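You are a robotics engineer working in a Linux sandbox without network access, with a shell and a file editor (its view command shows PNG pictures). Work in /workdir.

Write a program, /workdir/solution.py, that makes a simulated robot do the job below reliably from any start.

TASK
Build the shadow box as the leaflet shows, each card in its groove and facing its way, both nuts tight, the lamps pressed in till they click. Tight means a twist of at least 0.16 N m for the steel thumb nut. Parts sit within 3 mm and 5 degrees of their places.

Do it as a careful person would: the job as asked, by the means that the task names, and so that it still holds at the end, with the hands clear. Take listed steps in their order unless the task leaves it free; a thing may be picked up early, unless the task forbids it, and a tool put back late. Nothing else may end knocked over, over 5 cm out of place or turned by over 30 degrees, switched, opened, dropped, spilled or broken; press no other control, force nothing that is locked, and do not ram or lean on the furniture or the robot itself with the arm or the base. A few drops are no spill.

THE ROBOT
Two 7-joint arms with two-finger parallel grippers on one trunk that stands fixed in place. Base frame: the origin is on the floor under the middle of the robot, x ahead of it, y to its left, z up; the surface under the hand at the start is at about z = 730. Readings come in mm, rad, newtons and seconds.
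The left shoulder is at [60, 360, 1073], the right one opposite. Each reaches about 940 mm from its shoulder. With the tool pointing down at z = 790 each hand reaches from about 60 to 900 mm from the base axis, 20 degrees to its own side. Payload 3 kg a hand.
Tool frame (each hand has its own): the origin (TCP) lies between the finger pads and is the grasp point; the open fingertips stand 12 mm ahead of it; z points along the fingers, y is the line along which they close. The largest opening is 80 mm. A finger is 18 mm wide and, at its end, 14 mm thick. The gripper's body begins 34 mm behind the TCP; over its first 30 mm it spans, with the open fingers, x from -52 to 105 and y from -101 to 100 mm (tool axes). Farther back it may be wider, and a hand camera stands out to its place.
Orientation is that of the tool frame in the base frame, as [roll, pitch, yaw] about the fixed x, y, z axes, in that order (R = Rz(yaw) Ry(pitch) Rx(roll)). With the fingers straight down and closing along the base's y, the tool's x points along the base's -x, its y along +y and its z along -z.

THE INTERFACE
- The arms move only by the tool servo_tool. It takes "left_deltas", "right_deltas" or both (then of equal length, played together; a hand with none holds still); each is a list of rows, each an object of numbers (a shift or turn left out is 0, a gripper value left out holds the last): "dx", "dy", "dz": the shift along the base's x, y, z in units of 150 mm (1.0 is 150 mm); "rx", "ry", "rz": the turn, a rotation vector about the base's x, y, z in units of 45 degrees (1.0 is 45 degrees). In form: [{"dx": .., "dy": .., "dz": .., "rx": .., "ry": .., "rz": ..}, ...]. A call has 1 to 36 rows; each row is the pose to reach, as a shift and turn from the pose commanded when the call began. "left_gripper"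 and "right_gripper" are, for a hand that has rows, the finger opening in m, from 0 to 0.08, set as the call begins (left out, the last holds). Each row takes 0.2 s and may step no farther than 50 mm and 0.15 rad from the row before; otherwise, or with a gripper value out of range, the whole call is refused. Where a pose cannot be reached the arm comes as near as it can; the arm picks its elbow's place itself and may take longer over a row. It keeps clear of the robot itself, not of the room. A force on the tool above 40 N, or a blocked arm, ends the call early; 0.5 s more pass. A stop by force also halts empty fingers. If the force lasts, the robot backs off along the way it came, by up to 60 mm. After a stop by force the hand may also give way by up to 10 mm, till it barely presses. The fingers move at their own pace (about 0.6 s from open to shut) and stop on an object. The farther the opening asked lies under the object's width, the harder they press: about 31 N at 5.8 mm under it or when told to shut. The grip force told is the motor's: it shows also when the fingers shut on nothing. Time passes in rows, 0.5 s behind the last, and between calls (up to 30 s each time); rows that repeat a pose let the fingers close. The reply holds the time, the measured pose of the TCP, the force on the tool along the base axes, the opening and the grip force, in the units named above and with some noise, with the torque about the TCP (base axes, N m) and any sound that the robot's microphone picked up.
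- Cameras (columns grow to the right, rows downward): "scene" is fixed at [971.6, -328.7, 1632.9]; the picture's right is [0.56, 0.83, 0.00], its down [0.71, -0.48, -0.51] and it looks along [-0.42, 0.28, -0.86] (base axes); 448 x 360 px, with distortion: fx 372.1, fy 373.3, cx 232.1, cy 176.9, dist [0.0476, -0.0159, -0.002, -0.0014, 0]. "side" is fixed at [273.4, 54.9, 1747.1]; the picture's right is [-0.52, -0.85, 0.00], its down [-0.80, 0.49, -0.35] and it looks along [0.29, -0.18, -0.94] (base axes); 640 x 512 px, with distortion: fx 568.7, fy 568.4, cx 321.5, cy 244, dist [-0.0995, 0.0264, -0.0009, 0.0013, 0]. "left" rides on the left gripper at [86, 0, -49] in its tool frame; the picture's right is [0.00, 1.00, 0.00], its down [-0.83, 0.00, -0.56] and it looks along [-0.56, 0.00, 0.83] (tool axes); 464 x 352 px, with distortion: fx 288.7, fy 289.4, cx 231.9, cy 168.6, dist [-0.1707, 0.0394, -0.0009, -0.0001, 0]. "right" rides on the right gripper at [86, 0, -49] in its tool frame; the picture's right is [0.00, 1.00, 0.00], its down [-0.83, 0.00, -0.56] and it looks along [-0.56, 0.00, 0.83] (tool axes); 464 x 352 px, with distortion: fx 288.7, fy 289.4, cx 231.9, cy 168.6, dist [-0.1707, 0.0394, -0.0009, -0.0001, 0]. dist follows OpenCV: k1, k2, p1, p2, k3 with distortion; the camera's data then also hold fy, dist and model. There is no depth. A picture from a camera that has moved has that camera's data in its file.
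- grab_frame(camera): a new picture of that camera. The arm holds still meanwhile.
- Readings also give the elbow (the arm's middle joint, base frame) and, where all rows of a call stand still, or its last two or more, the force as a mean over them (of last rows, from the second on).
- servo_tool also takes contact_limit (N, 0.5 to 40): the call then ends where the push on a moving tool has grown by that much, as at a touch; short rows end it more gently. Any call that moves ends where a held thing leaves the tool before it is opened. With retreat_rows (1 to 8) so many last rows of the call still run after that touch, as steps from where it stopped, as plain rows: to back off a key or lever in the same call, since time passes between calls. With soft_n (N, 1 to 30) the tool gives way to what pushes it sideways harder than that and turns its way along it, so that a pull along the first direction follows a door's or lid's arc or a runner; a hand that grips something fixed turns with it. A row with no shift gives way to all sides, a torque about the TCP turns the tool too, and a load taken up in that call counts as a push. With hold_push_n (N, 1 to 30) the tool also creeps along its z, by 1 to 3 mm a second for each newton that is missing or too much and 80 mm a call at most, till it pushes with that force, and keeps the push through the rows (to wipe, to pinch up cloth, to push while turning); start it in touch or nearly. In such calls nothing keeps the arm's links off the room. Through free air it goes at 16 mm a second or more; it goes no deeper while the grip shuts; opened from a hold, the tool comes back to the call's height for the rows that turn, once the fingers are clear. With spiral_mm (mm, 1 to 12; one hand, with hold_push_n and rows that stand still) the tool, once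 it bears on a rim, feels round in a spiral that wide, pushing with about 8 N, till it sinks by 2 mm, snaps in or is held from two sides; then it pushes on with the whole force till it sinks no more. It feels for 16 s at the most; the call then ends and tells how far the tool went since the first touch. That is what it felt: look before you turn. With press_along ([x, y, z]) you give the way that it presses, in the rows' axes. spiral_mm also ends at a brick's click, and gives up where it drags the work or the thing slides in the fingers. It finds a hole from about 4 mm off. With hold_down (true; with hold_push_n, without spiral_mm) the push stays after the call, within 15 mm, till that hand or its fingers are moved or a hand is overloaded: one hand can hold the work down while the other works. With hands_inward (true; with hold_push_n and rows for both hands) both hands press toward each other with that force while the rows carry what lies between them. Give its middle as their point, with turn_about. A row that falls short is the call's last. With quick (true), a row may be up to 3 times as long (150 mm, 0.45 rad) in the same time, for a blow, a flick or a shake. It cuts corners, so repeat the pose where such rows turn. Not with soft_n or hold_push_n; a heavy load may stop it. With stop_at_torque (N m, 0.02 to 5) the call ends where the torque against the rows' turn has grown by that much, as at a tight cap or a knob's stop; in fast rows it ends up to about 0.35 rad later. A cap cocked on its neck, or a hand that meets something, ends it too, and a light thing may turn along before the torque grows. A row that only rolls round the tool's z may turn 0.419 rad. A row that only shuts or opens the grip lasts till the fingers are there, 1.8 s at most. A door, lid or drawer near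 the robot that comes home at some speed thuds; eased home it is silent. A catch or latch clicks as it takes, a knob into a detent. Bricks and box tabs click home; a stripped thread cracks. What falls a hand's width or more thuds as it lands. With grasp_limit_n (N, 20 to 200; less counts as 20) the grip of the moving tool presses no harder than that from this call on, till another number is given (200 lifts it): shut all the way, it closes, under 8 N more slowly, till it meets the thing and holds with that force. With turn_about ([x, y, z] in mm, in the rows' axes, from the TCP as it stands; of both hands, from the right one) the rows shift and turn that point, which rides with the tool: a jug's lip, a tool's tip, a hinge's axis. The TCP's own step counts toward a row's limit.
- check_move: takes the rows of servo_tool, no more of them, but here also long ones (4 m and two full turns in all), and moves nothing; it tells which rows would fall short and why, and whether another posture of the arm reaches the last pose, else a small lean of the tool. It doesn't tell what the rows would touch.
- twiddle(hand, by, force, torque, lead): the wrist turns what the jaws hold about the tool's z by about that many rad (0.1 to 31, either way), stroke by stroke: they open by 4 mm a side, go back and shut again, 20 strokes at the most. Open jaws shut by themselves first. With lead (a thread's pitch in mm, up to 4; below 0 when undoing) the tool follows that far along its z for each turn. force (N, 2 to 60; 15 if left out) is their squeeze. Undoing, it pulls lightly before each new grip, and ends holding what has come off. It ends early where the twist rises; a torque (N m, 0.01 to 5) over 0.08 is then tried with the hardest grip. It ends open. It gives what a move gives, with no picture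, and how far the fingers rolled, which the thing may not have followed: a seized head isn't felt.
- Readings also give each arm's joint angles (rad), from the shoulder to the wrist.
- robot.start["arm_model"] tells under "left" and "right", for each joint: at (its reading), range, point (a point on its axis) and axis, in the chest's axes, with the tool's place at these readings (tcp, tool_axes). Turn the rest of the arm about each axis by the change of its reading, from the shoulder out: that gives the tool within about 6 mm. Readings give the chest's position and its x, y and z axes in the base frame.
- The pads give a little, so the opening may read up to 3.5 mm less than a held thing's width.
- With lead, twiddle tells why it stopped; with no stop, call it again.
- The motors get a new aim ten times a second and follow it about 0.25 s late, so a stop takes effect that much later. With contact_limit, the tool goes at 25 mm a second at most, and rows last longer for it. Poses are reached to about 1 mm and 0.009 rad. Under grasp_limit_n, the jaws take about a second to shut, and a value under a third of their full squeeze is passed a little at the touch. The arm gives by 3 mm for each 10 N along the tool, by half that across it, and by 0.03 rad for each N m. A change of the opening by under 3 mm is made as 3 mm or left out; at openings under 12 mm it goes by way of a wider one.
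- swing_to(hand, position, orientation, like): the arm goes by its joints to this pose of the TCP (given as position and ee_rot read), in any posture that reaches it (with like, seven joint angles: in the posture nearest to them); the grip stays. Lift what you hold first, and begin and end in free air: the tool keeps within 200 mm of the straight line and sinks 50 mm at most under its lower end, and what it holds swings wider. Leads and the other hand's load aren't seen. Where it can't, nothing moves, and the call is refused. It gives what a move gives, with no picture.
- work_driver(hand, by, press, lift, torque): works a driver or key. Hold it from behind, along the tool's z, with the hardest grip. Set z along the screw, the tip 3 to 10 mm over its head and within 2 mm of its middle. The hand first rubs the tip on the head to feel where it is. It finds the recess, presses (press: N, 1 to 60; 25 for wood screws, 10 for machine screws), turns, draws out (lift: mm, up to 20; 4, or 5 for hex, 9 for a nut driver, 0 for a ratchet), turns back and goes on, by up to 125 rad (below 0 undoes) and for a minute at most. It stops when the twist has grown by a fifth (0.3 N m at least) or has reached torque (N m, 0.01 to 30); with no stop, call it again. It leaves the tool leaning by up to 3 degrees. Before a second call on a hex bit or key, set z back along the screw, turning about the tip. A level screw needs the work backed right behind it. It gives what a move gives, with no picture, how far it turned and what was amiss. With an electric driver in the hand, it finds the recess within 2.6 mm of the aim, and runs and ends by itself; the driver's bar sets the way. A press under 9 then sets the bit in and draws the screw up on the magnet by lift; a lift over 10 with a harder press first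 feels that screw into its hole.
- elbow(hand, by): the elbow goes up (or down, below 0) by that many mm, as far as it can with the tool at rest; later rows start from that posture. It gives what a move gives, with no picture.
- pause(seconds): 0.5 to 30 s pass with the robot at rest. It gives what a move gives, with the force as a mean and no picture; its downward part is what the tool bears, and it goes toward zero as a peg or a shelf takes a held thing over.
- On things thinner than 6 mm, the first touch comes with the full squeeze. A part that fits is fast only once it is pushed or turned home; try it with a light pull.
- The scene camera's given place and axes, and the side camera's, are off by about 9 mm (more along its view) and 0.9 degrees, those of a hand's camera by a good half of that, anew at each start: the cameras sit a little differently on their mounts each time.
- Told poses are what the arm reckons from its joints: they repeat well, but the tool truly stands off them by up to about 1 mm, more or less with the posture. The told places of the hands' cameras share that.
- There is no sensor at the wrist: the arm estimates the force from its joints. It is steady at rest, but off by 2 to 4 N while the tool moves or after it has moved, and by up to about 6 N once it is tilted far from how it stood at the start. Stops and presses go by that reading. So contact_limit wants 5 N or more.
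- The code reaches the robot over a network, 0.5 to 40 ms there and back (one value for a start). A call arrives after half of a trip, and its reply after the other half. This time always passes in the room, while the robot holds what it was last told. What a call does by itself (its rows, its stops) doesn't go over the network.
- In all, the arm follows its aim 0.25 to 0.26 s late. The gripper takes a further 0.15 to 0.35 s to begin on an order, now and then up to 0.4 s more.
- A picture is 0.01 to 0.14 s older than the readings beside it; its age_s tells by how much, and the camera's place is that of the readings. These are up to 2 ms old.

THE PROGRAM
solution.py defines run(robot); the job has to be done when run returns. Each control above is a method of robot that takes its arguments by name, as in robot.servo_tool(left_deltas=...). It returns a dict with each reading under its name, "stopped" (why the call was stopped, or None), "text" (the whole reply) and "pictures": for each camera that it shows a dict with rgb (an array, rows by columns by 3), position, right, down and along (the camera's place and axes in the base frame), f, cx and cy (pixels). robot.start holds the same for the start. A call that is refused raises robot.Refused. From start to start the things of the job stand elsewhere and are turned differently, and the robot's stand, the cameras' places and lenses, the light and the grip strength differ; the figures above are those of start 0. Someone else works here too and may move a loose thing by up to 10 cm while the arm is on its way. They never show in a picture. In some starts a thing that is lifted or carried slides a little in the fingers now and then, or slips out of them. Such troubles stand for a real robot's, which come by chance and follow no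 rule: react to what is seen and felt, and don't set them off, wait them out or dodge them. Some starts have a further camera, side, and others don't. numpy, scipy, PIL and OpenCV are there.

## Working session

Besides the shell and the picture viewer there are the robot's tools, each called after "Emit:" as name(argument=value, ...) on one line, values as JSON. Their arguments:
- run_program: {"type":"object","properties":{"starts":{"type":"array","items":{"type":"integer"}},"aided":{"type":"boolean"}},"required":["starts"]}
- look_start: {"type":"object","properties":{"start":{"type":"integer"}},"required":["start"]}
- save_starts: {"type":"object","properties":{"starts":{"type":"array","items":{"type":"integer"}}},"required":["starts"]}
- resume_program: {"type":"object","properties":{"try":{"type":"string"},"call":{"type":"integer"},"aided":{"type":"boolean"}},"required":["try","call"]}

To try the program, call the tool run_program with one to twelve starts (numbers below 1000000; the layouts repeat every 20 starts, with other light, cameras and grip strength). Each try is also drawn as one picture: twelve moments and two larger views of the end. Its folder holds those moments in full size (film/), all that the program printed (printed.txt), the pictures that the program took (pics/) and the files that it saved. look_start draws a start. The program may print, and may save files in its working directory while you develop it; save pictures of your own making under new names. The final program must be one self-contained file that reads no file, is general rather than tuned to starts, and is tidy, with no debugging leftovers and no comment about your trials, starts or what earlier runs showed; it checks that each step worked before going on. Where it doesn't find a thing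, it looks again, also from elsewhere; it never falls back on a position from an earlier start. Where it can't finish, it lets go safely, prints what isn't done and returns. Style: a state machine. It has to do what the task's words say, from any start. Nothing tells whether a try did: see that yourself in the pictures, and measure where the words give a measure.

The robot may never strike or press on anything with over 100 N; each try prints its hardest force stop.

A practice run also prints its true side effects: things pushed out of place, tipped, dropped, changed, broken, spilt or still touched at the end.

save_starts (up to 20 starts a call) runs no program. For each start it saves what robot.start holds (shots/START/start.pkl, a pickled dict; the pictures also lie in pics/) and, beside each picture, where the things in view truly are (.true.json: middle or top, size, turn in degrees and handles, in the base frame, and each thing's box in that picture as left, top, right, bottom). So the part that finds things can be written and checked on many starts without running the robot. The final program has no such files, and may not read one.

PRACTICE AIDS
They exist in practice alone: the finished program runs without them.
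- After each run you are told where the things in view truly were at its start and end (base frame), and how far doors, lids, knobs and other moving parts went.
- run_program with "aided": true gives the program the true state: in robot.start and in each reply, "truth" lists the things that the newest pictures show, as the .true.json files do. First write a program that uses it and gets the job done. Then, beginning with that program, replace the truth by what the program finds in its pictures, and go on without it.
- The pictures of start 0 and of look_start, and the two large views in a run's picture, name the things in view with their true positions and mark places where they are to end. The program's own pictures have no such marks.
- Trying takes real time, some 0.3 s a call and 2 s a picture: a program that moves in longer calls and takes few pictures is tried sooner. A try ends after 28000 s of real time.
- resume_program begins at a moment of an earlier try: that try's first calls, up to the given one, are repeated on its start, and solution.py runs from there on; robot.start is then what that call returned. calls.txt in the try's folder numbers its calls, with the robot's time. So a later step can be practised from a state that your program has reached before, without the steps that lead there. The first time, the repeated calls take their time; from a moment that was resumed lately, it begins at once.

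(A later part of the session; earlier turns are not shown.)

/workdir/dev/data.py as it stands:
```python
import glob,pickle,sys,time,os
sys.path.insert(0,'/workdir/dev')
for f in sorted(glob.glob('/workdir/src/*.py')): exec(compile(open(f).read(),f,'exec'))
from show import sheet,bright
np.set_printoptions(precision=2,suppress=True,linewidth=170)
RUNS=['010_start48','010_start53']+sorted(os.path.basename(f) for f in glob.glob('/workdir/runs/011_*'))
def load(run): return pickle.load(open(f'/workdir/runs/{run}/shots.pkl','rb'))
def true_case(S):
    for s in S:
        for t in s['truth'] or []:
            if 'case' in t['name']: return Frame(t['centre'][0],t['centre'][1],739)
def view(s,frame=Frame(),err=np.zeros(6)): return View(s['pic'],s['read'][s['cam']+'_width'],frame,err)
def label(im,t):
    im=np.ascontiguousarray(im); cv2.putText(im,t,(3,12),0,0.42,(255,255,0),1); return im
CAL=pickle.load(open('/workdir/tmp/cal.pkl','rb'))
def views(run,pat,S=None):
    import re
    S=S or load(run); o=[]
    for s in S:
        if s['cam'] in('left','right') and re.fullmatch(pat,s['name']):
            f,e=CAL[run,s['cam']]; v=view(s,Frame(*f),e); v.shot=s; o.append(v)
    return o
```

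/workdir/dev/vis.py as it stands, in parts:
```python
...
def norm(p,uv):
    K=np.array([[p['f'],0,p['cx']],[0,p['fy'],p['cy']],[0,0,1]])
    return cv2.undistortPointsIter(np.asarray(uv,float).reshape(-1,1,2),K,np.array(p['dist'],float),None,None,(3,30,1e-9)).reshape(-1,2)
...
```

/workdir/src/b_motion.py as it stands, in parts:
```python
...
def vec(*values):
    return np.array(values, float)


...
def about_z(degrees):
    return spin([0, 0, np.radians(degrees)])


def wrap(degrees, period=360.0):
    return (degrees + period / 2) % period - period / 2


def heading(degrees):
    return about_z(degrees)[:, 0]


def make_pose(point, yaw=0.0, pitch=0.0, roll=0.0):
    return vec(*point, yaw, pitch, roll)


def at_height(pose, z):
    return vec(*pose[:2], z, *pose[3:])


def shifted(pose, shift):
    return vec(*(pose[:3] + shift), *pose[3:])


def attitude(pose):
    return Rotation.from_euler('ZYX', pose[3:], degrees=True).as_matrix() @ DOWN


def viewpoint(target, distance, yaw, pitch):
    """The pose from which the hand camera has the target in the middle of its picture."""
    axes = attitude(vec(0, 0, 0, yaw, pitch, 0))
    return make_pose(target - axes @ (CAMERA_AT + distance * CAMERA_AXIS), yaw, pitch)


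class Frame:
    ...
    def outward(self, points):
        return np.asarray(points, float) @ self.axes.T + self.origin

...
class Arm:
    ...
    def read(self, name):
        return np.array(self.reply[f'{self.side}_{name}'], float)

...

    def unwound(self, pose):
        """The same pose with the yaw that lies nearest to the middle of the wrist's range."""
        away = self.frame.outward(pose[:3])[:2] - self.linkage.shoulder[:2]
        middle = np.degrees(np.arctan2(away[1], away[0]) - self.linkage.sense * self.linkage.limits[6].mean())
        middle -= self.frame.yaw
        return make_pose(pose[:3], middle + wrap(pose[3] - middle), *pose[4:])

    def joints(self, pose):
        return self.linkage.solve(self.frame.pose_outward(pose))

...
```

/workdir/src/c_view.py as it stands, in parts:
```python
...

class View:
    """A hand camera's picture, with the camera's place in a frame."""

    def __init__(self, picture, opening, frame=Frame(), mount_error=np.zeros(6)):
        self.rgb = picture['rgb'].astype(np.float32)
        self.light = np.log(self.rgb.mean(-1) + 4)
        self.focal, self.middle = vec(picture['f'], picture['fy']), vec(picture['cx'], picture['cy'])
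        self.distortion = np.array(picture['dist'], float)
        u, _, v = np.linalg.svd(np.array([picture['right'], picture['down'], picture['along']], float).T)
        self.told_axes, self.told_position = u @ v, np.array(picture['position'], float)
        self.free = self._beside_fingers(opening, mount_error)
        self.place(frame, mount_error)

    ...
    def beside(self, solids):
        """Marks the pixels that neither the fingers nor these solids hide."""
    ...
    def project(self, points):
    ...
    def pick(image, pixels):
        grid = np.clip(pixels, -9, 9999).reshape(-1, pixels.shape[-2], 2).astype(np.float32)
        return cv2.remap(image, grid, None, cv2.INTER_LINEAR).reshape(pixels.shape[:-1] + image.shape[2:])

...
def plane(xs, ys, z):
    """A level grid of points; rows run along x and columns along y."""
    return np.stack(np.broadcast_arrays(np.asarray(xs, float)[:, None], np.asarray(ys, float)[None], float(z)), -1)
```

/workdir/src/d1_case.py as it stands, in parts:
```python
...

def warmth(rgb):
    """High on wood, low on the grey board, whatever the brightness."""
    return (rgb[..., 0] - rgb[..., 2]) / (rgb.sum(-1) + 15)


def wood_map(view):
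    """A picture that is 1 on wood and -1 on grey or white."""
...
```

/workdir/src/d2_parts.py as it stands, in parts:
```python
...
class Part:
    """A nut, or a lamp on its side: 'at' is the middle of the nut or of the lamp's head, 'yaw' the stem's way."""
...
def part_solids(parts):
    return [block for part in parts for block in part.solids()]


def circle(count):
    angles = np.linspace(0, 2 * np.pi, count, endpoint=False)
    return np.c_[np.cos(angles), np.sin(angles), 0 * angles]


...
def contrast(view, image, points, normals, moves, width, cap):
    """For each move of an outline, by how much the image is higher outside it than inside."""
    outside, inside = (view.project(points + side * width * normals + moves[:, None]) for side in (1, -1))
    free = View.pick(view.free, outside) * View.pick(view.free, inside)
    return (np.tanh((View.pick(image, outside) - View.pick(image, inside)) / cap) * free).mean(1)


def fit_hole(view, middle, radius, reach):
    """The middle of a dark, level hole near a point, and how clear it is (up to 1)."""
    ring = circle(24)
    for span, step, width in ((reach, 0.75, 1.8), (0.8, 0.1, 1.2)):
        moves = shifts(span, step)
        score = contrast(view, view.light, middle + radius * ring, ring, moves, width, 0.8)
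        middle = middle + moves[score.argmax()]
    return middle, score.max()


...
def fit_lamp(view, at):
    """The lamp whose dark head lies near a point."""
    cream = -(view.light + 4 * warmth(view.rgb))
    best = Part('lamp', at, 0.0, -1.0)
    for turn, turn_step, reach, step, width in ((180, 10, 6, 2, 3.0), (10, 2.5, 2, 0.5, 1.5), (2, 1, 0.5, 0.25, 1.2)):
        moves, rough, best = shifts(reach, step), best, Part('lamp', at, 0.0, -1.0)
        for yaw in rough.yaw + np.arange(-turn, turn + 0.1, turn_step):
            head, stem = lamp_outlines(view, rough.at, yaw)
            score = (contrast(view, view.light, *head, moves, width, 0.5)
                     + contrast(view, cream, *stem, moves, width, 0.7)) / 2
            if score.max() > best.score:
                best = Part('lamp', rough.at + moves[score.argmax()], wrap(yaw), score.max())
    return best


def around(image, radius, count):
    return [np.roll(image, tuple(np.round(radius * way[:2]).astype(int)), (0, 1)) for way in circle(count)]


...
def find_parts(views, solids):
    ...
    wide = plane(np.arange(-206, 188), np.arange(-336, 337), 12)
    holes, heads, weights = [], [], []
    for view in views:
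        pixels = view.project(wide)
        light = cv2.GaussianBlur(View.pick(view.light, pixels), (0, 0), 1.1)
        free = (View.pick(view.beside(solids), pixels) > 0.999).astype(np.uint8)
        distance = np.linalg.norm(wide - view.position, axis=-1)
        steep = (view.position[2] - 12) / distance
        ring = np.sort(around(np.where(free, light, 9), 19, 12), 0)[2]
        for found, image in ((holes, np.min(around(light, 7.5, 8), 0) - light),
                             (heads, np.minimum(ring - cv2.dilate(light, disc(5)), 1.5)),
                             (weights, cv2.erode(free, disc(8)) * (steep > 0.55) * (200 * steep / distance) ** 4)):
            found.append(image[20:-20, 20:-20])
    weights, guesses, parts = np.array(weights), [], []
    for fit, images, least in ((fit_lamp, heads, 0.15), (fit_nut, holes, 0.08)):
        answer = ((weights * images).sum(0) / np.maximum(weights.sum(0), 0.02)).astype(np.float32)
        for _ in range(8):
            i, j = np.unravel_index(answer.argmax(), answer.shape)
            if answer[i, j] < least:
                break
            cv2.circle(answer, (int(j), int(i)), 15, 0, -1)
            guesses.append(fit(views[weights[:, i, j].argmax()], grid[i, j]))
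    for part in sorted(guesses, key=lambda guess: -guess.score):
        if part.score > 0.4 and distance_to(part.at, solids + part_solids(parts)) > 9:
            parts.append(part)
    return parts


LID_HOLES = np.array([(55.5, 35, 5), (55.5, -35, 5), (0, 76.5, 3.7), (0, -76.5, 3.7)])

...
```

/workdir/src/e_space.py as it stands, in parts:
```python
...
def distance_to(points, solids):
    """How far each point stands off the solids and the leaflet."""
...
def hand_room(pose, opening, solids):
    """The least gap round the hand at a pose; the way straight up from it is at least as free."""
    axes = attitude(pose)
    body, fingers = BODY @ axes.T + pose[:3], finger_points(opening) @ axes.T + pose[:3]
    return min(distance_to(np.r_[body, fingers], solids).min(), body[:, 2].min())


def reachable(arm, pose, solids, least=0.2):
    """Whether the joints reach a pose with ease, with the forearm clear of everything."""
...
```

```bash
cd /workdir && python3 - <<'E'
import re
p='src/d2_parts.py'; s=open(p).read()
s=s.replace('''    """For each move of an outline, by how much the image is higher outside it than inside."""''','''    """For each move of an outline and each of its points, by how much the image is higher outside than inside."""''')
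s=s.replace("return (np.tanh((View.pick(image, outside) - View.pick(image, inside)) / cap) * free).mean(1)","return np.tanh((View.pick(image, outside) - View.pick(image, inside)) / cap) * free")
s=s.replace('''        middle = middle + moves[score.argmax()]
    return middle, score.max()
''','''        best = score.mean(1).argmax()
        middle = middle + moves[best]
    return middle, np.sort(score[best])[:12].mean()
''')
s=s.replace('''            score = (contrast(view, view.light, *head, moves, width, 0.5)
                     + contrast(view, cream, *stem, moves, width, 0.7)) / 2''','''            score = (contrast(view, view.light, *head, moves, width, 0.5).mean(1)
                     + contrast(view, cream, *stem, moves, width, 0.7).mean(1)) / 2''')
s=s.replace("np.sort(around(np.where(free, light, 9), 19, 12), 0)[2]","np.sort(around(np.where(free, light, 9), 19, 12), 0)[4]")
s=s.replace("part.score > 0.4 and","part.score > 0.25 and")
open(p,'w').write(s)
E
time python3 tmp/t4.py
```

```text
010_start48 lid (array([ 0.03, -0.09]), np.float64(0.08)) near [-0.15  0.21  0.  ] -0.28 4 0.2 0.6s
     nut [-158.    4.] 0 s0.97 err [ 0.   -0.45] ['[0.45 0.4 ] 0 s0.94']
     nut [-107. -104.] 0 s0.91 err [ 0.4 -0.2] ['[-0.15  0.15] 0 s0.94']
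     lamp [-136. -272.] 102 s0.78 err [ 0.09 -0.74] []
     nut [ -46. -113.] 0 s0.29 err [61.45 -9.35] []
     lamp [-156.  253.] -66 s0.28 err [-107.35  375.65] []
     nut [ -50. -134.] 0 s0.27 err [ 56.55 -30.5 ] []
    EXTRA lamp [ -47.25 -123.5     0.  ] 0.73
    EXTRA lamp [ -37.   -164.75    0.  ] 0.37
    EXTRA lamp [-158.25  -18.75    0.  ] 0.31
    EXTRA lamp [-139.   131.5    0. ] 0.28
    EXTRA lamp [ -47.5  -123.75    0.  ] 0.86
    EXTRA nut [ -91.7  -121.25    0.  ] 0.4
    EXTRA lamp [-135.25 -218.5     0.  ] 0.31
010_start53 lid (array([-0.27, -0.64]), np.float64(-0.0)) near [-0.96  0.65  0.  ] 0.02 4 0.2 0.6s
     nut [-166. -203.] 0 s0.81 err [-0.2 -0.2] []
     nut [133.  95.] 0 s0.80 err [ 0.4 -0.2] []
     lamp [-158.  252.] -58 s0.28 err [-257.63  302.07] []
    EXTRA nut [ 78.8 115.4   0. ] 0.8
    EXTRA lamp [106.75 -67.25   0.  ] 0.58
    EXTRA lamp [ 88.   -39.75   0.  ] 0.39
    EXTRA lamp [104. -21.   0.] 0.25
011_start42 lid (array([-1.2 , -0.46]), np.float64(-0.02)) near [-0.11  0.27  0.  ] 0.19 4 0.2 0.6s
     nut [-164. -206.] 0 s0.94 err [ 0.1 -0.7] []
     nut [-170.   68.] 0 s0.91 err [ 0.1  -0.25] ['[-0.35  0.3 ] 0 s0.95']
     lamp [-155.  251.] -66 s0.28 err [-67.68 503.11] []
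011_start45 lid (array([-1.45, -0.82]), np.float64(-0.04)) near [-0.17 -0.16  0.  ] -0.06 4 0.2 0.6s
     nut [-170. -205.] 0 s0.79 err [ 0.1 -1.2] ['[-0.75  1.5 ] 0 s0.89']
     nut [-131. -101.] 0 s0.66 err [-0.2  0.1] ['[-1.5  0.4] 0 s0.91']
     lamp [-159.  254.] -57 s0.26 err [-85.3  385.61] []
     nut [127. -46.] 0 s0.26 err [257.95  55.5 ] []
    EXTRA lamp [ -78.25 -136.5     0.  ] 0.73
    EXTRA lamp [ -39.  -166.5    0. ] 0.28
    EXTRA lamp [ -76. -136.    0.] 0.65
    EXTRA lamp [ -30. -132.    0.] 0.28
    EXTRA lamp [-140.  -120.5    0. ] 0.26
    EXTRA lamp [ -77.5 -137.     0. ] 0.76
    EXTRA lamp [-130.5  -122.75    0.  ] 0.38
011_start47 lid (array([-0.29, -0.38]), np.float64(-0.04)) near [-0.36  0.35  0.  ] 0.0 4 0.2 0.6s
     nut [-118.   30.] 0 s0.99 err [-0.2 -0.3] ['[0.05 0.85] 0 s0.92']
     nut [-151. -252.] 0 s0.86 err [ 0.  -0.3] []
     lamp [-110. -179.] -105 s0.82 err [ 0.16 -0.41] ['[0.25 0.5 ] 0 s0.87']
     lamp [-151. -193.] -112 s0.81 err [-0.83 -0.24] ['[0.5 0.5] 0 s0.84']
    EXTRA lamp [-167.75  130.      0.  ] 0.25
    EXTRA lamp [ -95.5  -314.25    0.  ] 0.25
011_start49 lid (array([-1.22, -0.05]), np.float64(0.38)) near [ 1.34 -0.34  0.  ] 0.14 4 0.2 0.6s
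     nut [-113. -119.] 0 s0.86 err [-0.1  1.3] ['[-1.35 -1.25] 0 s0.95']
     lamp [-153. -130.] -124 s0.69 err [-0.84  1.21] ['[0.5 0. ] 0 s0.80']
     nut [  62. -120.] 0 s0.65 err [-1.1  0.6] ['[ 1.15 -0.45] 0 s0.86']
     nut [-176.   95.] 0 s0.40 err [-62.7  215.45] []
     lamp [-156.  256.] -61 s0.30 err [ 17.35 152.75] []
    EXTRA lamp [ -71.5 -236.     0. ] 0.26
    EXTRA lamp [  50.   -101.25    0.  ] 0.28
    EXTRA lamp [-170.25  104.5     0.  ] 0.82
    EXTRA lamp [ -78.75 -214.25    0.  ] 0.3
011_start50 lid (array([ 0.63, -0.88]), np.float64(-0.44)) near [0.25 0.84 0.  ] 0.01 4 0.2 0.6s
     lamp [-126.   25.] -156 s0.71 err [ 0.11 -0.32] ['[ 0.  -0.5] 1 s0.84']
     nut [-110.  -84.] 0 s0.60 err [-0.1  0. ] ['[0.35 0.  ] 0 s0.82']
     nut [ -55. -115.] 0 s0.50 err [-0.35 -0.35] ['[0.8  0.35] 0 s0.68']
     lamp [-159.  258.] -56 s0.26 err [-18.23 228.16] []
    EXTRA lamp [ -68.75 -195.75    0.  ] 0.77
    EXTRA lamp [ -68.75 -196.5     0.  ] 0.6
    EXTRA lamp [-140.75   -2.5     0.  ] 0.31
    EXTRA lamp [ -68.5  -196.25    0.  ] 0.69
    EXTRA lamp [-137.5  132.5    0. ] 0.29
011_start51 lid (array([-1.05, -0.16]), np.float64(-0.09)) near [0.34 0.24 0.  ] 0.18 4 0.2 0.7s
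     nut [-117.   83.] 0 s0.99 err [-0.3  0. ] ['[ 0.2  -0.45] 0 s0.78']
     nut [131. -53.] 0 s0.92 err [0.  0.3] []
     lamp [ -54. -188.] -178 s0.83 err [-0.24 -0.44] ['[ 0.25 -0.25] -2 s0.88']
     lamp [-162. -185.] -90 s0.83 err [-0.75 -0.25] []
    EXTRA lamp [ -1.5  132.75   0.  ] 0.37
    EXTRA lamp [ -84. -308.    0.] 0.26
011_start57 lid (array([-0.22,  0.46]), np.float64(-0.11)) near [-0.19  0.29  0.  ] -0.04 4 0.2 0.6s
     nut [140. -42.] 0 s0.82 err [0.1 0.2] []
     nut [-117.  -81.] 0 s0.63 err [ 0.2 -0.1] ['[-0.15  0.45] 0 s0.90']
     lamp [ -97. -242.] 95 s0.39 err [ 69.13 -13.54] []
    EXTRA lamp [-165.75  -72.75    0.  ] 0.86
    EXTRA lamp [-166.    -72.75    0.  ] 0.83
    EXTRA lamp [-158. -221.    0.] 0.67
011_start58 lid (array([-0.36,  0.21]), np.float64(-0.05)) near [-0.07 -0.11  0.  ] 0.17 4 0.2 0.6s
     nut [103. -60.] 0 s0.88 err [0.35 0.35] []
     lamp [-176.  -16.] 1 s0.80 err [-0.    0.17] ['[-0.25 -0.25] -1 s0.80']
     lamp [-139. -128.] -95 s0.76 err [ 0.38 -0.46] []
     nut [-98. -82.] 0 s0.74 err [0.1 0.3] ['[ 0.   -0.35] 0 s0.83']
011_start60 lid (array([-0.14, -0.76]), np.float64(0.24)) near [-0.19  0.4   0.  ] 0.17 4 0.2 0.6s
     nut [-139.  -10.] 0 s0.93 err [0.1  0.35] ['[ 0.2  -0.65] 0 s0.95']
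     lamp [-166. -205.] -94 s0.79 err [-0.45 -0.23] ['[ 0.25 -0.25] 1 s0.66']
     nut [-131. -273.] 0 s0.76 err [-0.55 -0.1 ] []
     lamp [112. -70.] 105 s0.73 err [0.41 0.16] ['[1.5  0.75] 6 s0.66']
     lamp [-157.  256.] -61 s0.32 err [-260.9   307.25] []
    EXTRA lamp [ 93.5  -35.25   0.  ] 0.43
    EXTRA lamp [-100.75 -241.75    0.  ] 0.32
    EXTRA lamp [ -98.75 -308.25    0.  ] 0.28
011_start75 lid (array([0.24, 0.2 ]), np.float64(-0.03)) near [-0.97 -0.16  0.  ] 0.13 4 0.2 0.6s
     nut [-165. -128.] 0 s0.87 err [ 0.2  -0.35] ['[1.05 0.65] 0 s0.94']
     nut [107. -31.] 0 s0.81 err [0.45 0.4 ] ['[-1.1 -0.5] 0 s0.85']
     lamp [-162.   12.] -114 s0.75 err [-0.74 -0.92] ['[-1.25  0.25] 2 s0.63']
     lamp [-160.  258.] -54 s0.32 err [ 10.81 245.36] []
    EXTRA lamp [-163.25  -24.5     0.  ] 0.29
    EXTRA lamp [ 86.  -40.5   0. ] 0.39
    EXTRA lamp [102.5  -1.    0. ] 0.26
    EXTRA lamp [ -34.25 -269.75    0.  ] 0.78
real	0m23.261s
user	0m22.462s
sys	0m0.888s
```

```bash
cd /workdir && python3 - <<'E'
p='src/d2_parts.py'; s=open(p).read()
a=s.index('def around('); b=s.index('LID_HOLES =')
s=s[:a]+'''def beyond(image, way):
    """A map of what lies a step away from each cell."""
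    return np.roll(image, tuple(-np.round(way[:2]).astype(int)), (0, 1))


def disc(radius):
    return cv2.getStructuringElement(cv2.MORPH_ELLIPSE, (2 * radius + 1, 2 * radius + 1))


def hole_map(light):
    return np.min([beyond(light, 7.5 * way) for way in circle(8)], 0) - light


def lamp_map(light, cream):
    """High where a dark head has a cream stem on some side."""
    head, scores = cv2.dilate(light, disc(4)), []
    light, cream = (cv2.GaussianBlur(image, (0, 0), 1.5) for image in (light, cream))
    for along in circle(24):
        across = vec(-along[1], along[0], 0)
        board = np.mean([beyond(light, 18 * way) for way in (across, -across, -along)], 0)
        stem = beyond(cream, 21 * along) - np.maximum(*(beyond(cream, 21 * along + k * across) for k in (11, -11)))
        scores.append(np.sqrt(np.clip(board - head, 0, 2) * np.clip(stem, 0, 2)))
    return np.max(scores, 0)


def find_parts(views, solids):
    """The nuts and lamps that lie on the board in these views, the clearest first."""
    grid = plane(np.arange(-216, 198), np.arange(-346, 347), 12)
    on_board = np.pad(np.ones(np.subtract(grid.shape[:2], 60)), 30)
    holes, lamps, weights = [], [], []
    for view in views:
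        pixels = view.project(grid)
        light = cv2.GaussianBlur(View.pick(view.light, pixels), (0, 0), 1.1)
        free = (View.pick(view.beside(solids), pixels) > 0.999).astype(np.uint8)
        distance = np.linalg.norm(grid - view.position, axis=-1)
        steep = (view.position[2] - 12) / distance
        holes.append(hole_map(light))
        lamps.append(lamp_map(light, View.pick(view.cream, pixels)))
        weights.append(on_board * cv2.erode(free, disc(8)) * (steep > 0.55) * (200 * steep / distance) ** 4)
    weights, guesses, parts = np.array(weights), [], []
    for fit, images, least in ((fit_lamp, lamps, 0.15), (fit_nut, holes, 0.08)):
        answer = ((weights * images).sum(0) / np.maximum(weights.sum(0), 0.02)).astype(np.float32)
        for _ in range(8):
            i, j = np.unravel_index(answer.argmax(), answer.shape)
            if answer[i, j] < least:
                break
            cv2.circle(answer, (int(j), int(i)), 15, 0, -1)
            guesses.append(fit(views[weights[:, i, j].argmax()], grid[i, j]))
    for part in sorted(guesses, key=lambda guess: -guess.score):
        if part.score > 0.25 and distance_to(part.at, solids + part_solids(parts)) > 9:
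            parts.append(part)
    return parts


'''+s[b:]
s=s.replace("    cream = -(view.light + 4 * warmth(view.rgb))\n","")
s=s.replace("+ contrast(view, cream, *stem, moves, width, 0.7).mean(1)) / 2","- contrast(view, view.cream, *stem, moves, width, 0.7).mean(1)) / 2")
open(p,'w').write(s)
p='src/c_view.py'; s=open(p).read()
s=s.replace('''        self.light = np.log(self.rgb.mean(-1) + 4)
''','''        self.light = np.log(self.rgb.mean(-1) + 4)
        self.cream = self.light + 4 * warmth(self.rgb)
''')
s=s.replace('''class View:''','''def warmth(rgb):
    """High on wood, low on the grey board, whatever the brightness."""
    return (rgb[..., 0] - rgb[..., 2]) / (rgb.sum(-1) + 15)


class View:''')
open(p,'w').write(s)
p='src/d1_case.py'; s=open(p).read()
s=s.replace('''def warmth(rgb):
    """High on wood, low on the grey board, whatever the brightness."""
    return (rgb[..., 0] - rgb[..., 2]) / (rgb.sum(-1) + 15)


''','')
open(p,'w').write(s)
E
time python3 tmp/t4.py | grep -v " lid "
```

```text
     nut [-158.    4.] 0 s0.97 err [ 0.   -0.45] ['[0.45 0.4 ] 0 s0.94']
     nut [-107. -104.] 0 s0.91 err [ 0.4 -0.2] ['[-0.15  0.15] 0 s0.94']
     lamp [-136. -272.] 102 s0.78 err [ 0.09 -0.74] []
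     lamp [ -48. -124.] -60 s0.75 err [ 1.   -0.16] ['[ 0.5  -0.25] -1 s0.86']
    EXTRA nut [ -91.7  -121.25    0.  ] 0.4
    EXTRA lamp [ -42.5  -157.75    0.  ] 0.4
     nut [-166. -203.] 0 s0.81 err [-0.2 -0.2] []
     nut [133.  95.] 0 s0.80 err [ 0.4 -0.2] []
     lamp [ -72. -216.] -105 s0.75 err [ 0.41 -0.16] []
     lamp [102. -67.] 69 s0.66 err [0.83 0.09] ['[4.5 0. ] 15 s0.58']
     lamp [-104. -241.] 73 s0.34 err [-26.58  -5.44] []
    EXTRA nut [ 78.8 115.4   0. ] 0.8
    EXTRA lamp [152.5 141.5   0. ] 0.28
    EXTRA lamp [ 88. -40.   0.] 0.39
     nut [-164. -206.] 0 s0.94 err [ 0.1 -0.7] []
     nut [-170.   68.] 0 s0.91 err [ 0.1  -0.25] ['[-0.35  0.3 ] 0 s0.95']
     lamp [ -76. -268.] 138 s0.78 err [ 0.13 -0.74] []
     lamp [-148. -279.] -135 s0.72 err [-0.57 -0.82] []
     lamp [ -92. -238.] 150 s0.33 err [-17.41  28.5 ] []
     nut [-170. -205.] 0 s0.79 err [ 0.1 -1.2] ['[-0.75  1.5 ] 0 s0.89']
     lamp [137. -49.] 28 s0.78 err [ 0.54 -0.48] []
     lamp [ -77. -138.] -18 s0.76 err [ 0.23 -1.17] ['[-0.25  1.  ] -0 s0.76']
     nut [-131. -101.] 0 s0.66 err [-0.2  0.1] ['[-1.5  0.4] 0 s0.91']
     lamp [-104. -242.] 78 s0.32 err [-33.59 -91.74] []
    EXTRA lamp [ -34.25 -129.      0.  ] 0.26
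    EXTRA lamp [ -33.  -135.5    0. ] 0.32
    EXTRA lamp [-140.  -120.5    0. ] 0.26
    EXTRA nut [-121.7  -120.25    0.  ] 0.37
     nut [-118.   30.] 0 s0.99 err [-0.2 -0.3] ['[0.05 0.85] 0 s0.92']
     nut [-151. -252.] 0 s0.86 err [ 0.  -0.3] []
     lamp [-110. -179.] -105 s0.82 err [ 0.16 -0.41] ['[0.25 0.5 ] 0 s0.87']
     lamp [-151. -193.] -112 s0.81 err [-0.83 -0.24] ['[0.5 0.5] 0 s0.84']
     lamp [-100. -240.] 85 s0.31 err [ 13.37 -42.54] []
    EXTRA lamp [-94.5  32.    0. ] 0.28
    EXTRA lamp [-156.25 -230.5     0.  ] 0.32
    EXTRA lamp [ -97.75 -199.      0.  ] 0.28
    EXTRA lamp [ -82.25 -231.5     0.  ] 0.27
     nut [-113. -119.] 0 s0.86 err [-0.1  1.3] ['[-1.35 -1.25] 0 s0.95']
     lamp [-170.  105.] -81 s0.72 err [0.31 0.87] ['[ 0.25 -0.25] -0 s0.82']
     lamp [-153. -130.] -124 s0.69 err [-0.84  1.21] ['[ 0.5  -0.25] 0 s0.80']
     nut [  62. -120.] 0 s0.65 err [-1.1  0.6] ['[ 1.15 -0.45] 0 s0.86']
    EXTRA lamp [  65.75 -142.25    0.  ] 0.32
    EXTRA lamp [  74.5  -101.25    0.  ] 0.26
    EXTRA lamp [-178.75   71.      0.  ] 0.34
    EXTRA lamp [ -97.75 -198.      0.  ] 0.28
     lamp [-126.   25.] -156 s0.71 err [ 0.11 -0.32] ['[ 0.  -0.5] 1 s0.84']
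     lamp [ -70. -196.] 111 s0.70 err [-1.08 -0.16] ['[1.   0.25] 0 s0.69']
     nut [-110.  -84.] 0 s0.60 err [-0.1  0. ] ['[0.35 0.  ] 0 s0.82']
     nut [ -55. -115.] 0 s0.50 err [-0.35 -0.35] ['[0.8  0.35] 0 s0.68']
    EXTRA lamp [-94.5 -67.5   0. ] 0.32
    EXTRA lamp [ -58.25 -138.      0.  ] 0.26
    EXTRA lamp [-111.25 -108.25    0.  ] 0.25
    EXTRA lamp [-167.75  130.75    0.  ] 0.27
     nut [-117.   83.] 0 s0.99 err [-0.3  0. ] ['[ 0.2  -0.45] 0 s0.78']
     nut [131. -53.] 0 s0.92 err [0.  0.3] []
     lamp [ -54. -188.] -178 s0.83 err [-0.24 -0.44] ['[ 0.25 -0.25] -2 s0.88']
     lamp [-162. -185.] -90 s0.83 err [-0.75 -0.25] []
     nut [140. -42.] 0 s0.82 err [0.1 0.2] []
     lamp [-165.  -73.] 132 s0.73 err [-0.01 -0.38] ['[-0.75  0.  ] -2 s0.83']
     lamp [-158. -221.] 161 s0.70 err [-0.96  0.26] []
     nut [-117.  -81.] 0 s0.63 err [ 0.2 -0.1] ['[-0.15  0.45] 0 s0.90']
    EXTRA lamp [-179. -197.    0.] 0.45
     nut [103. -60.] 0 s0.88 err [0.35 0.35] []
     lamp [-176.  -16.] 1 s0.80 err [-0.    0.17] ['[-0.25 -0.25] -1 s0.80']
     lamp [-139. -128.] -95 s0.76 err [ 0.38 -0.46] []
     nut [-98. -82.] 0 s0.74 err [0.1 0.3] ['[ 0.   -0.35] 0 s0.83']
     lamp [ -86. -228.] 178 s0.33 err [ 43.5  -90.99] []
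    EXTRA lamp [-136.5  -14.5    0. ] 0.42
    EXTRA lamp [-152.      5.75    0.  ] 0.28
    EXTRA lamp [-139.5   -32.75    0.  ] 0.26
     nut [-139.  -10.] 0 s0.93 err [0.1  0.35] ['[ 0.2  -0.65] 0 s0.95']
     lamp [-166. -205.] -94 s0.79 err [-0.45 -0.23] ['[ 0.25 -0.25] 1 s0.66']
     nut [-131. -273.] 0 s0.76 err [-0.55 -0.1 ] []
     lamp [112. -70.] 105 s0.73 err [0.41 0.16] ['[-1.    0.75] 0 s0.72']
    EXTRA lamp [-128.5  -282.25    0.  ] 0.29
    EXTRA lamp [104.5  -29.75   0.  ] 0.46
    EXTRA lamp [-148.5 -233.5    0. ] 0.26
     nut [-165. -128.] 0 s0.87 err [ 0.2  -0.35] ['[1.05 0.65] 0 s0.94']
     nut [107. -31.] 0 s0.81 err [0.45 0.4 ] ['[-1.1 -0.5] 0 s0.85']
     lamp [-162.   12.] -114 s0.75 err [-0.74 -0.92] ['[-1.25  0.25] 2 s0.63']
     lamp [ -34. -269.] 172 s0.74 err [ 1.11 -0.77] ['[-0.25 -0.5 ] -0 s0.78']
     lamp [ 86. -36.] -6 s0.38 err [260.7 -40.8] []
     lamp [ -85. -226.] -176 s0.31 err [-49.73  39.8 ] []
    EXTRA lamp [-176.75  -32.5     0.  ] 0.33
    EXTRA lamp [ 94.5 -51.    0. ] 0.35
real	0m20.405s
user	0m20.222s
sys	0m0.605s
```

```bash
cd /workdir && sed -i 's/part.score > 0.25 and/part.score > 0.47 and/' src/d2_parts.py && cat > src/f_grasp.py <<'E'


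# ---------------------------------------------------------------- planning grasps

LEVEL = 185.0
LAMP_TILT = 45.0


class Grasp:
    """A way to take a thing: the arm, its pose, the opening beforehand and the level to carry at."""

    def __init__(self, arm, pose, opening, level=LEVEL):
        self.arm, self.pose, self.opening, self.level = arm, arm.unwound(pose), opening, level

    def room(self, solids):
        return hand_room(self.pose, self.opening, solids)

    def in_reach(self, solids):
        return all(reachable(self.arm, pose, solids) for pose in (self.pose, at_height(self.pose, self.level)))

    def fits(self, solids, room=3.0):
        return self.room(solids) >= room and self.in_reach(solids)


def low_pose(at, yaw, pitch):
    """The pose with the pads round a point and the fingertips just over the board."""
    tilt = np.radians(abs(pitch))
    pose = make_pose(vec(*at[:2], 2 + 12 * np.cos(tilt) + 9 * np.sin(tilt)), yaw, pitch)
    return shifted(pose, -3 * attitude(pose)[:, 2] * vec(1, 1, 0))


def working_grasps(arm, part):
    """Grasps from which a part goes straight into the box.

    A nut is taken upright. A lamp is taken leaning over its head, so that its stem points down
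    once the hand leans as far the other way.
    """
    if part.kind == 'lamp':
        return [Grasp(arm, low_pose(part.at, part.yaw + 180, LAMP_TILT), 34)]
    return [Grasp(arm, low_pose(part.at, yaw, 0), 37) for yaw in range(0, 360, 10)]


def other_grasps(arm, part):
    """Grasps that are only good for moving a part into the open, each with what speaks against it."""
    if part.kind == 'nut':
        ways = [(part.at, yaw, 37, 0) for yaw in range(0, 360, 10)]
    else:
        ways = [(part.at, part.yaw + end + skew, opening + abs(skew) / 4, abs(skew) / 6 + (34 - opening) / 2)
                for end in (0, 180) for skew in (0, 15, -15, 30, -30) for opening in (34, 29)]
        ways += [(part.at + 10 * heading(part.yaw), part.yaw + side, 50, 6) for side in (90, -90)]
    return [(Grasp(arm, low_pose(at, yaw, pitch), opening), cost + abs(pitch) / 12)
            for at, yaw, opening, cost in ways for pitch in (0, 12, -12, 24, -24, 35, 45)]


def best_grasp(choices, solids):
    rooms = [grasp.room(solids) for grasp, _ in choices]
    for k in np.argsort([cost - min(room, 10) for room, (_, cost) in zip(rooms, choices)], kind='stable'):
        if rooms[k] >= 2 and choices[k][0].in_reach(solids):
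            return choices[k][0]
    return None


def plan_grasp(arms, part, solids):
    """The best grasp on a part, or None, and whether the part can go straight into the box from it."""
    for arm in arms:
        working = [(grasp, abs(grasp.pose[3] - arm.middle_yaw(grasp.pose)) / 90) for grasp in working_grasps(arm, part)]
        grasp = best_grasp(working, solids)
        if grasp and grasp.room(solids) >= 5:
            return grasp, True
        grasp = best_grasp(other_grasps(arm, part), solids)
        if grasp:
            return grasp, False
    return None, False


def plan_set_down(grasp, part, worker, solids):
    """A free place for a held part, from which the worker can take it for the box: the release and the part."""
    in_hand = 90 * np.round((part.yaw - grasp.pose[3]) / 90)
    offset = (part.at - grasp.pose[:3]) @ about_z(grasp.pose[3]) * vec(1, abs(in_hand) % 180 == 90, 1)
    for y, x, yaw in itertools.product((-215, -260, -170), (40, 90, -10), (105, 75, 135, 45, 165, -105, -75)):
        moved = Part(part.kind, vec(x, y), yaw)
        pose = make_pose(moved.at - about_z(yaw - in_hand) @ offset, yaw - in_hand, grasp.pose[4])
        release = Grasp(grasp.arm, pose, grasp.opening)
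        if (distance_to(moved.at, solids) > 40 and release.fits(solids, 8)
                and any(second.fits(solids, 8) for second in working_grasps(worker, moved))):
            return release, moved
    return None, None


def plan_view(arm, target, distance, yaw, pitch, solids):
    """A pose in reach that looks at a point, as near to the wanted way of looking as may be."""
    changes = itertools.product((0, 20, -20, 45, -45, 90, -90, 135, -135, 180), (0, -8, 8, -16, 16, -24), (0, 50, 100))
    for turn, lift, farther in sorted(changes, key=lambda c: abs(c[0]) / 20 + abs(c[1]) / 6 + c[2] / 30):
        pose = arm.unwound(viewpoint(target, distance + farther, yaw + turn, pitch + lift))
        if hand_room(pose, 80, solids) > 22 and Grasp(arm, pose, 80, max(pose[2], LEVEL)).in_reach(solids):
            return pose
    return None
E
python3 - <<'E'
p='/workdir/src/b_motion.py'; s=open(p).read()
a=s.index('    def unwound('); b=s.index('    def joints(')
s=s[:a]+'''    def middle_yaw(self, pose):
        """The yaw at which the wrist stands in the middle of its range."""
        away = self.frame.outward(pose[:3])[:2] - self.linkage.shoulder[:2]
        bearing = np.arctan2(away[1], away[0]) - self.linkage.sense * self.linkage.limits[6].mean()
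        return np.degrees(bearing) - self.frame.yaw

    def unwound(self, pose):
        middle = self.middle_yaw(pose)
        return make_pose(pose[:3], middle + wrap(pose[3] - middle), *pose[4:])

'''+s[b:]
open(p,'w').write(s)
E
sed -n 1,40p tmp/lay.py; ls shots | head -30
```

```text
import json,glob,numpy as np,pickle
for i in range(20):
    th={}
    for f in glob.glob(f'shots/{i}/pics/*.true.json'):
        for t in json.load(open(f))['things']:
            th[(t['name'],tuple(t['centre']))]=t
    L=list(th.values())
    c=[t for t in L if 'case' in t['name']][0]; C=np.array(c['centre'])
    s=f"{i:2d} case{c['centre'][:2]} y{c['yaw']} "
    cards=sorted([t for t in L if 'card' in t['name'] or 'pane' in t['name']],key=lambda t:t['centre'][0])
    s+=' '.join(t['name'][:3]+('' if t['yaw']==-90 else '*') for t in cards)+f" c0{(np.array(cards[0]['centre'])-C)[:2]}"
    for t in L:
        if 'lid' in t['name']: s+=f" lid{(np.array(t['centre'])-C)[:2]} {t['yaw']}"
    for n in('nut','lamp'):
        for t in L:
            if n in t['name']: s+=f" {n}{(np.array(t['centre'])-C)[:2]}"+(f"{t['yaw']}" if n=='lamp' else '')
    p=pickle.load(open(f'shots/{i}/start.pkl','rb'))
    print(s.replace('.0','').replace('.',''), len(p['pictures']))
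0
1
10
11
12
13
14
15
16
17
18
19
2
3
4
5
6
7
8
9
```

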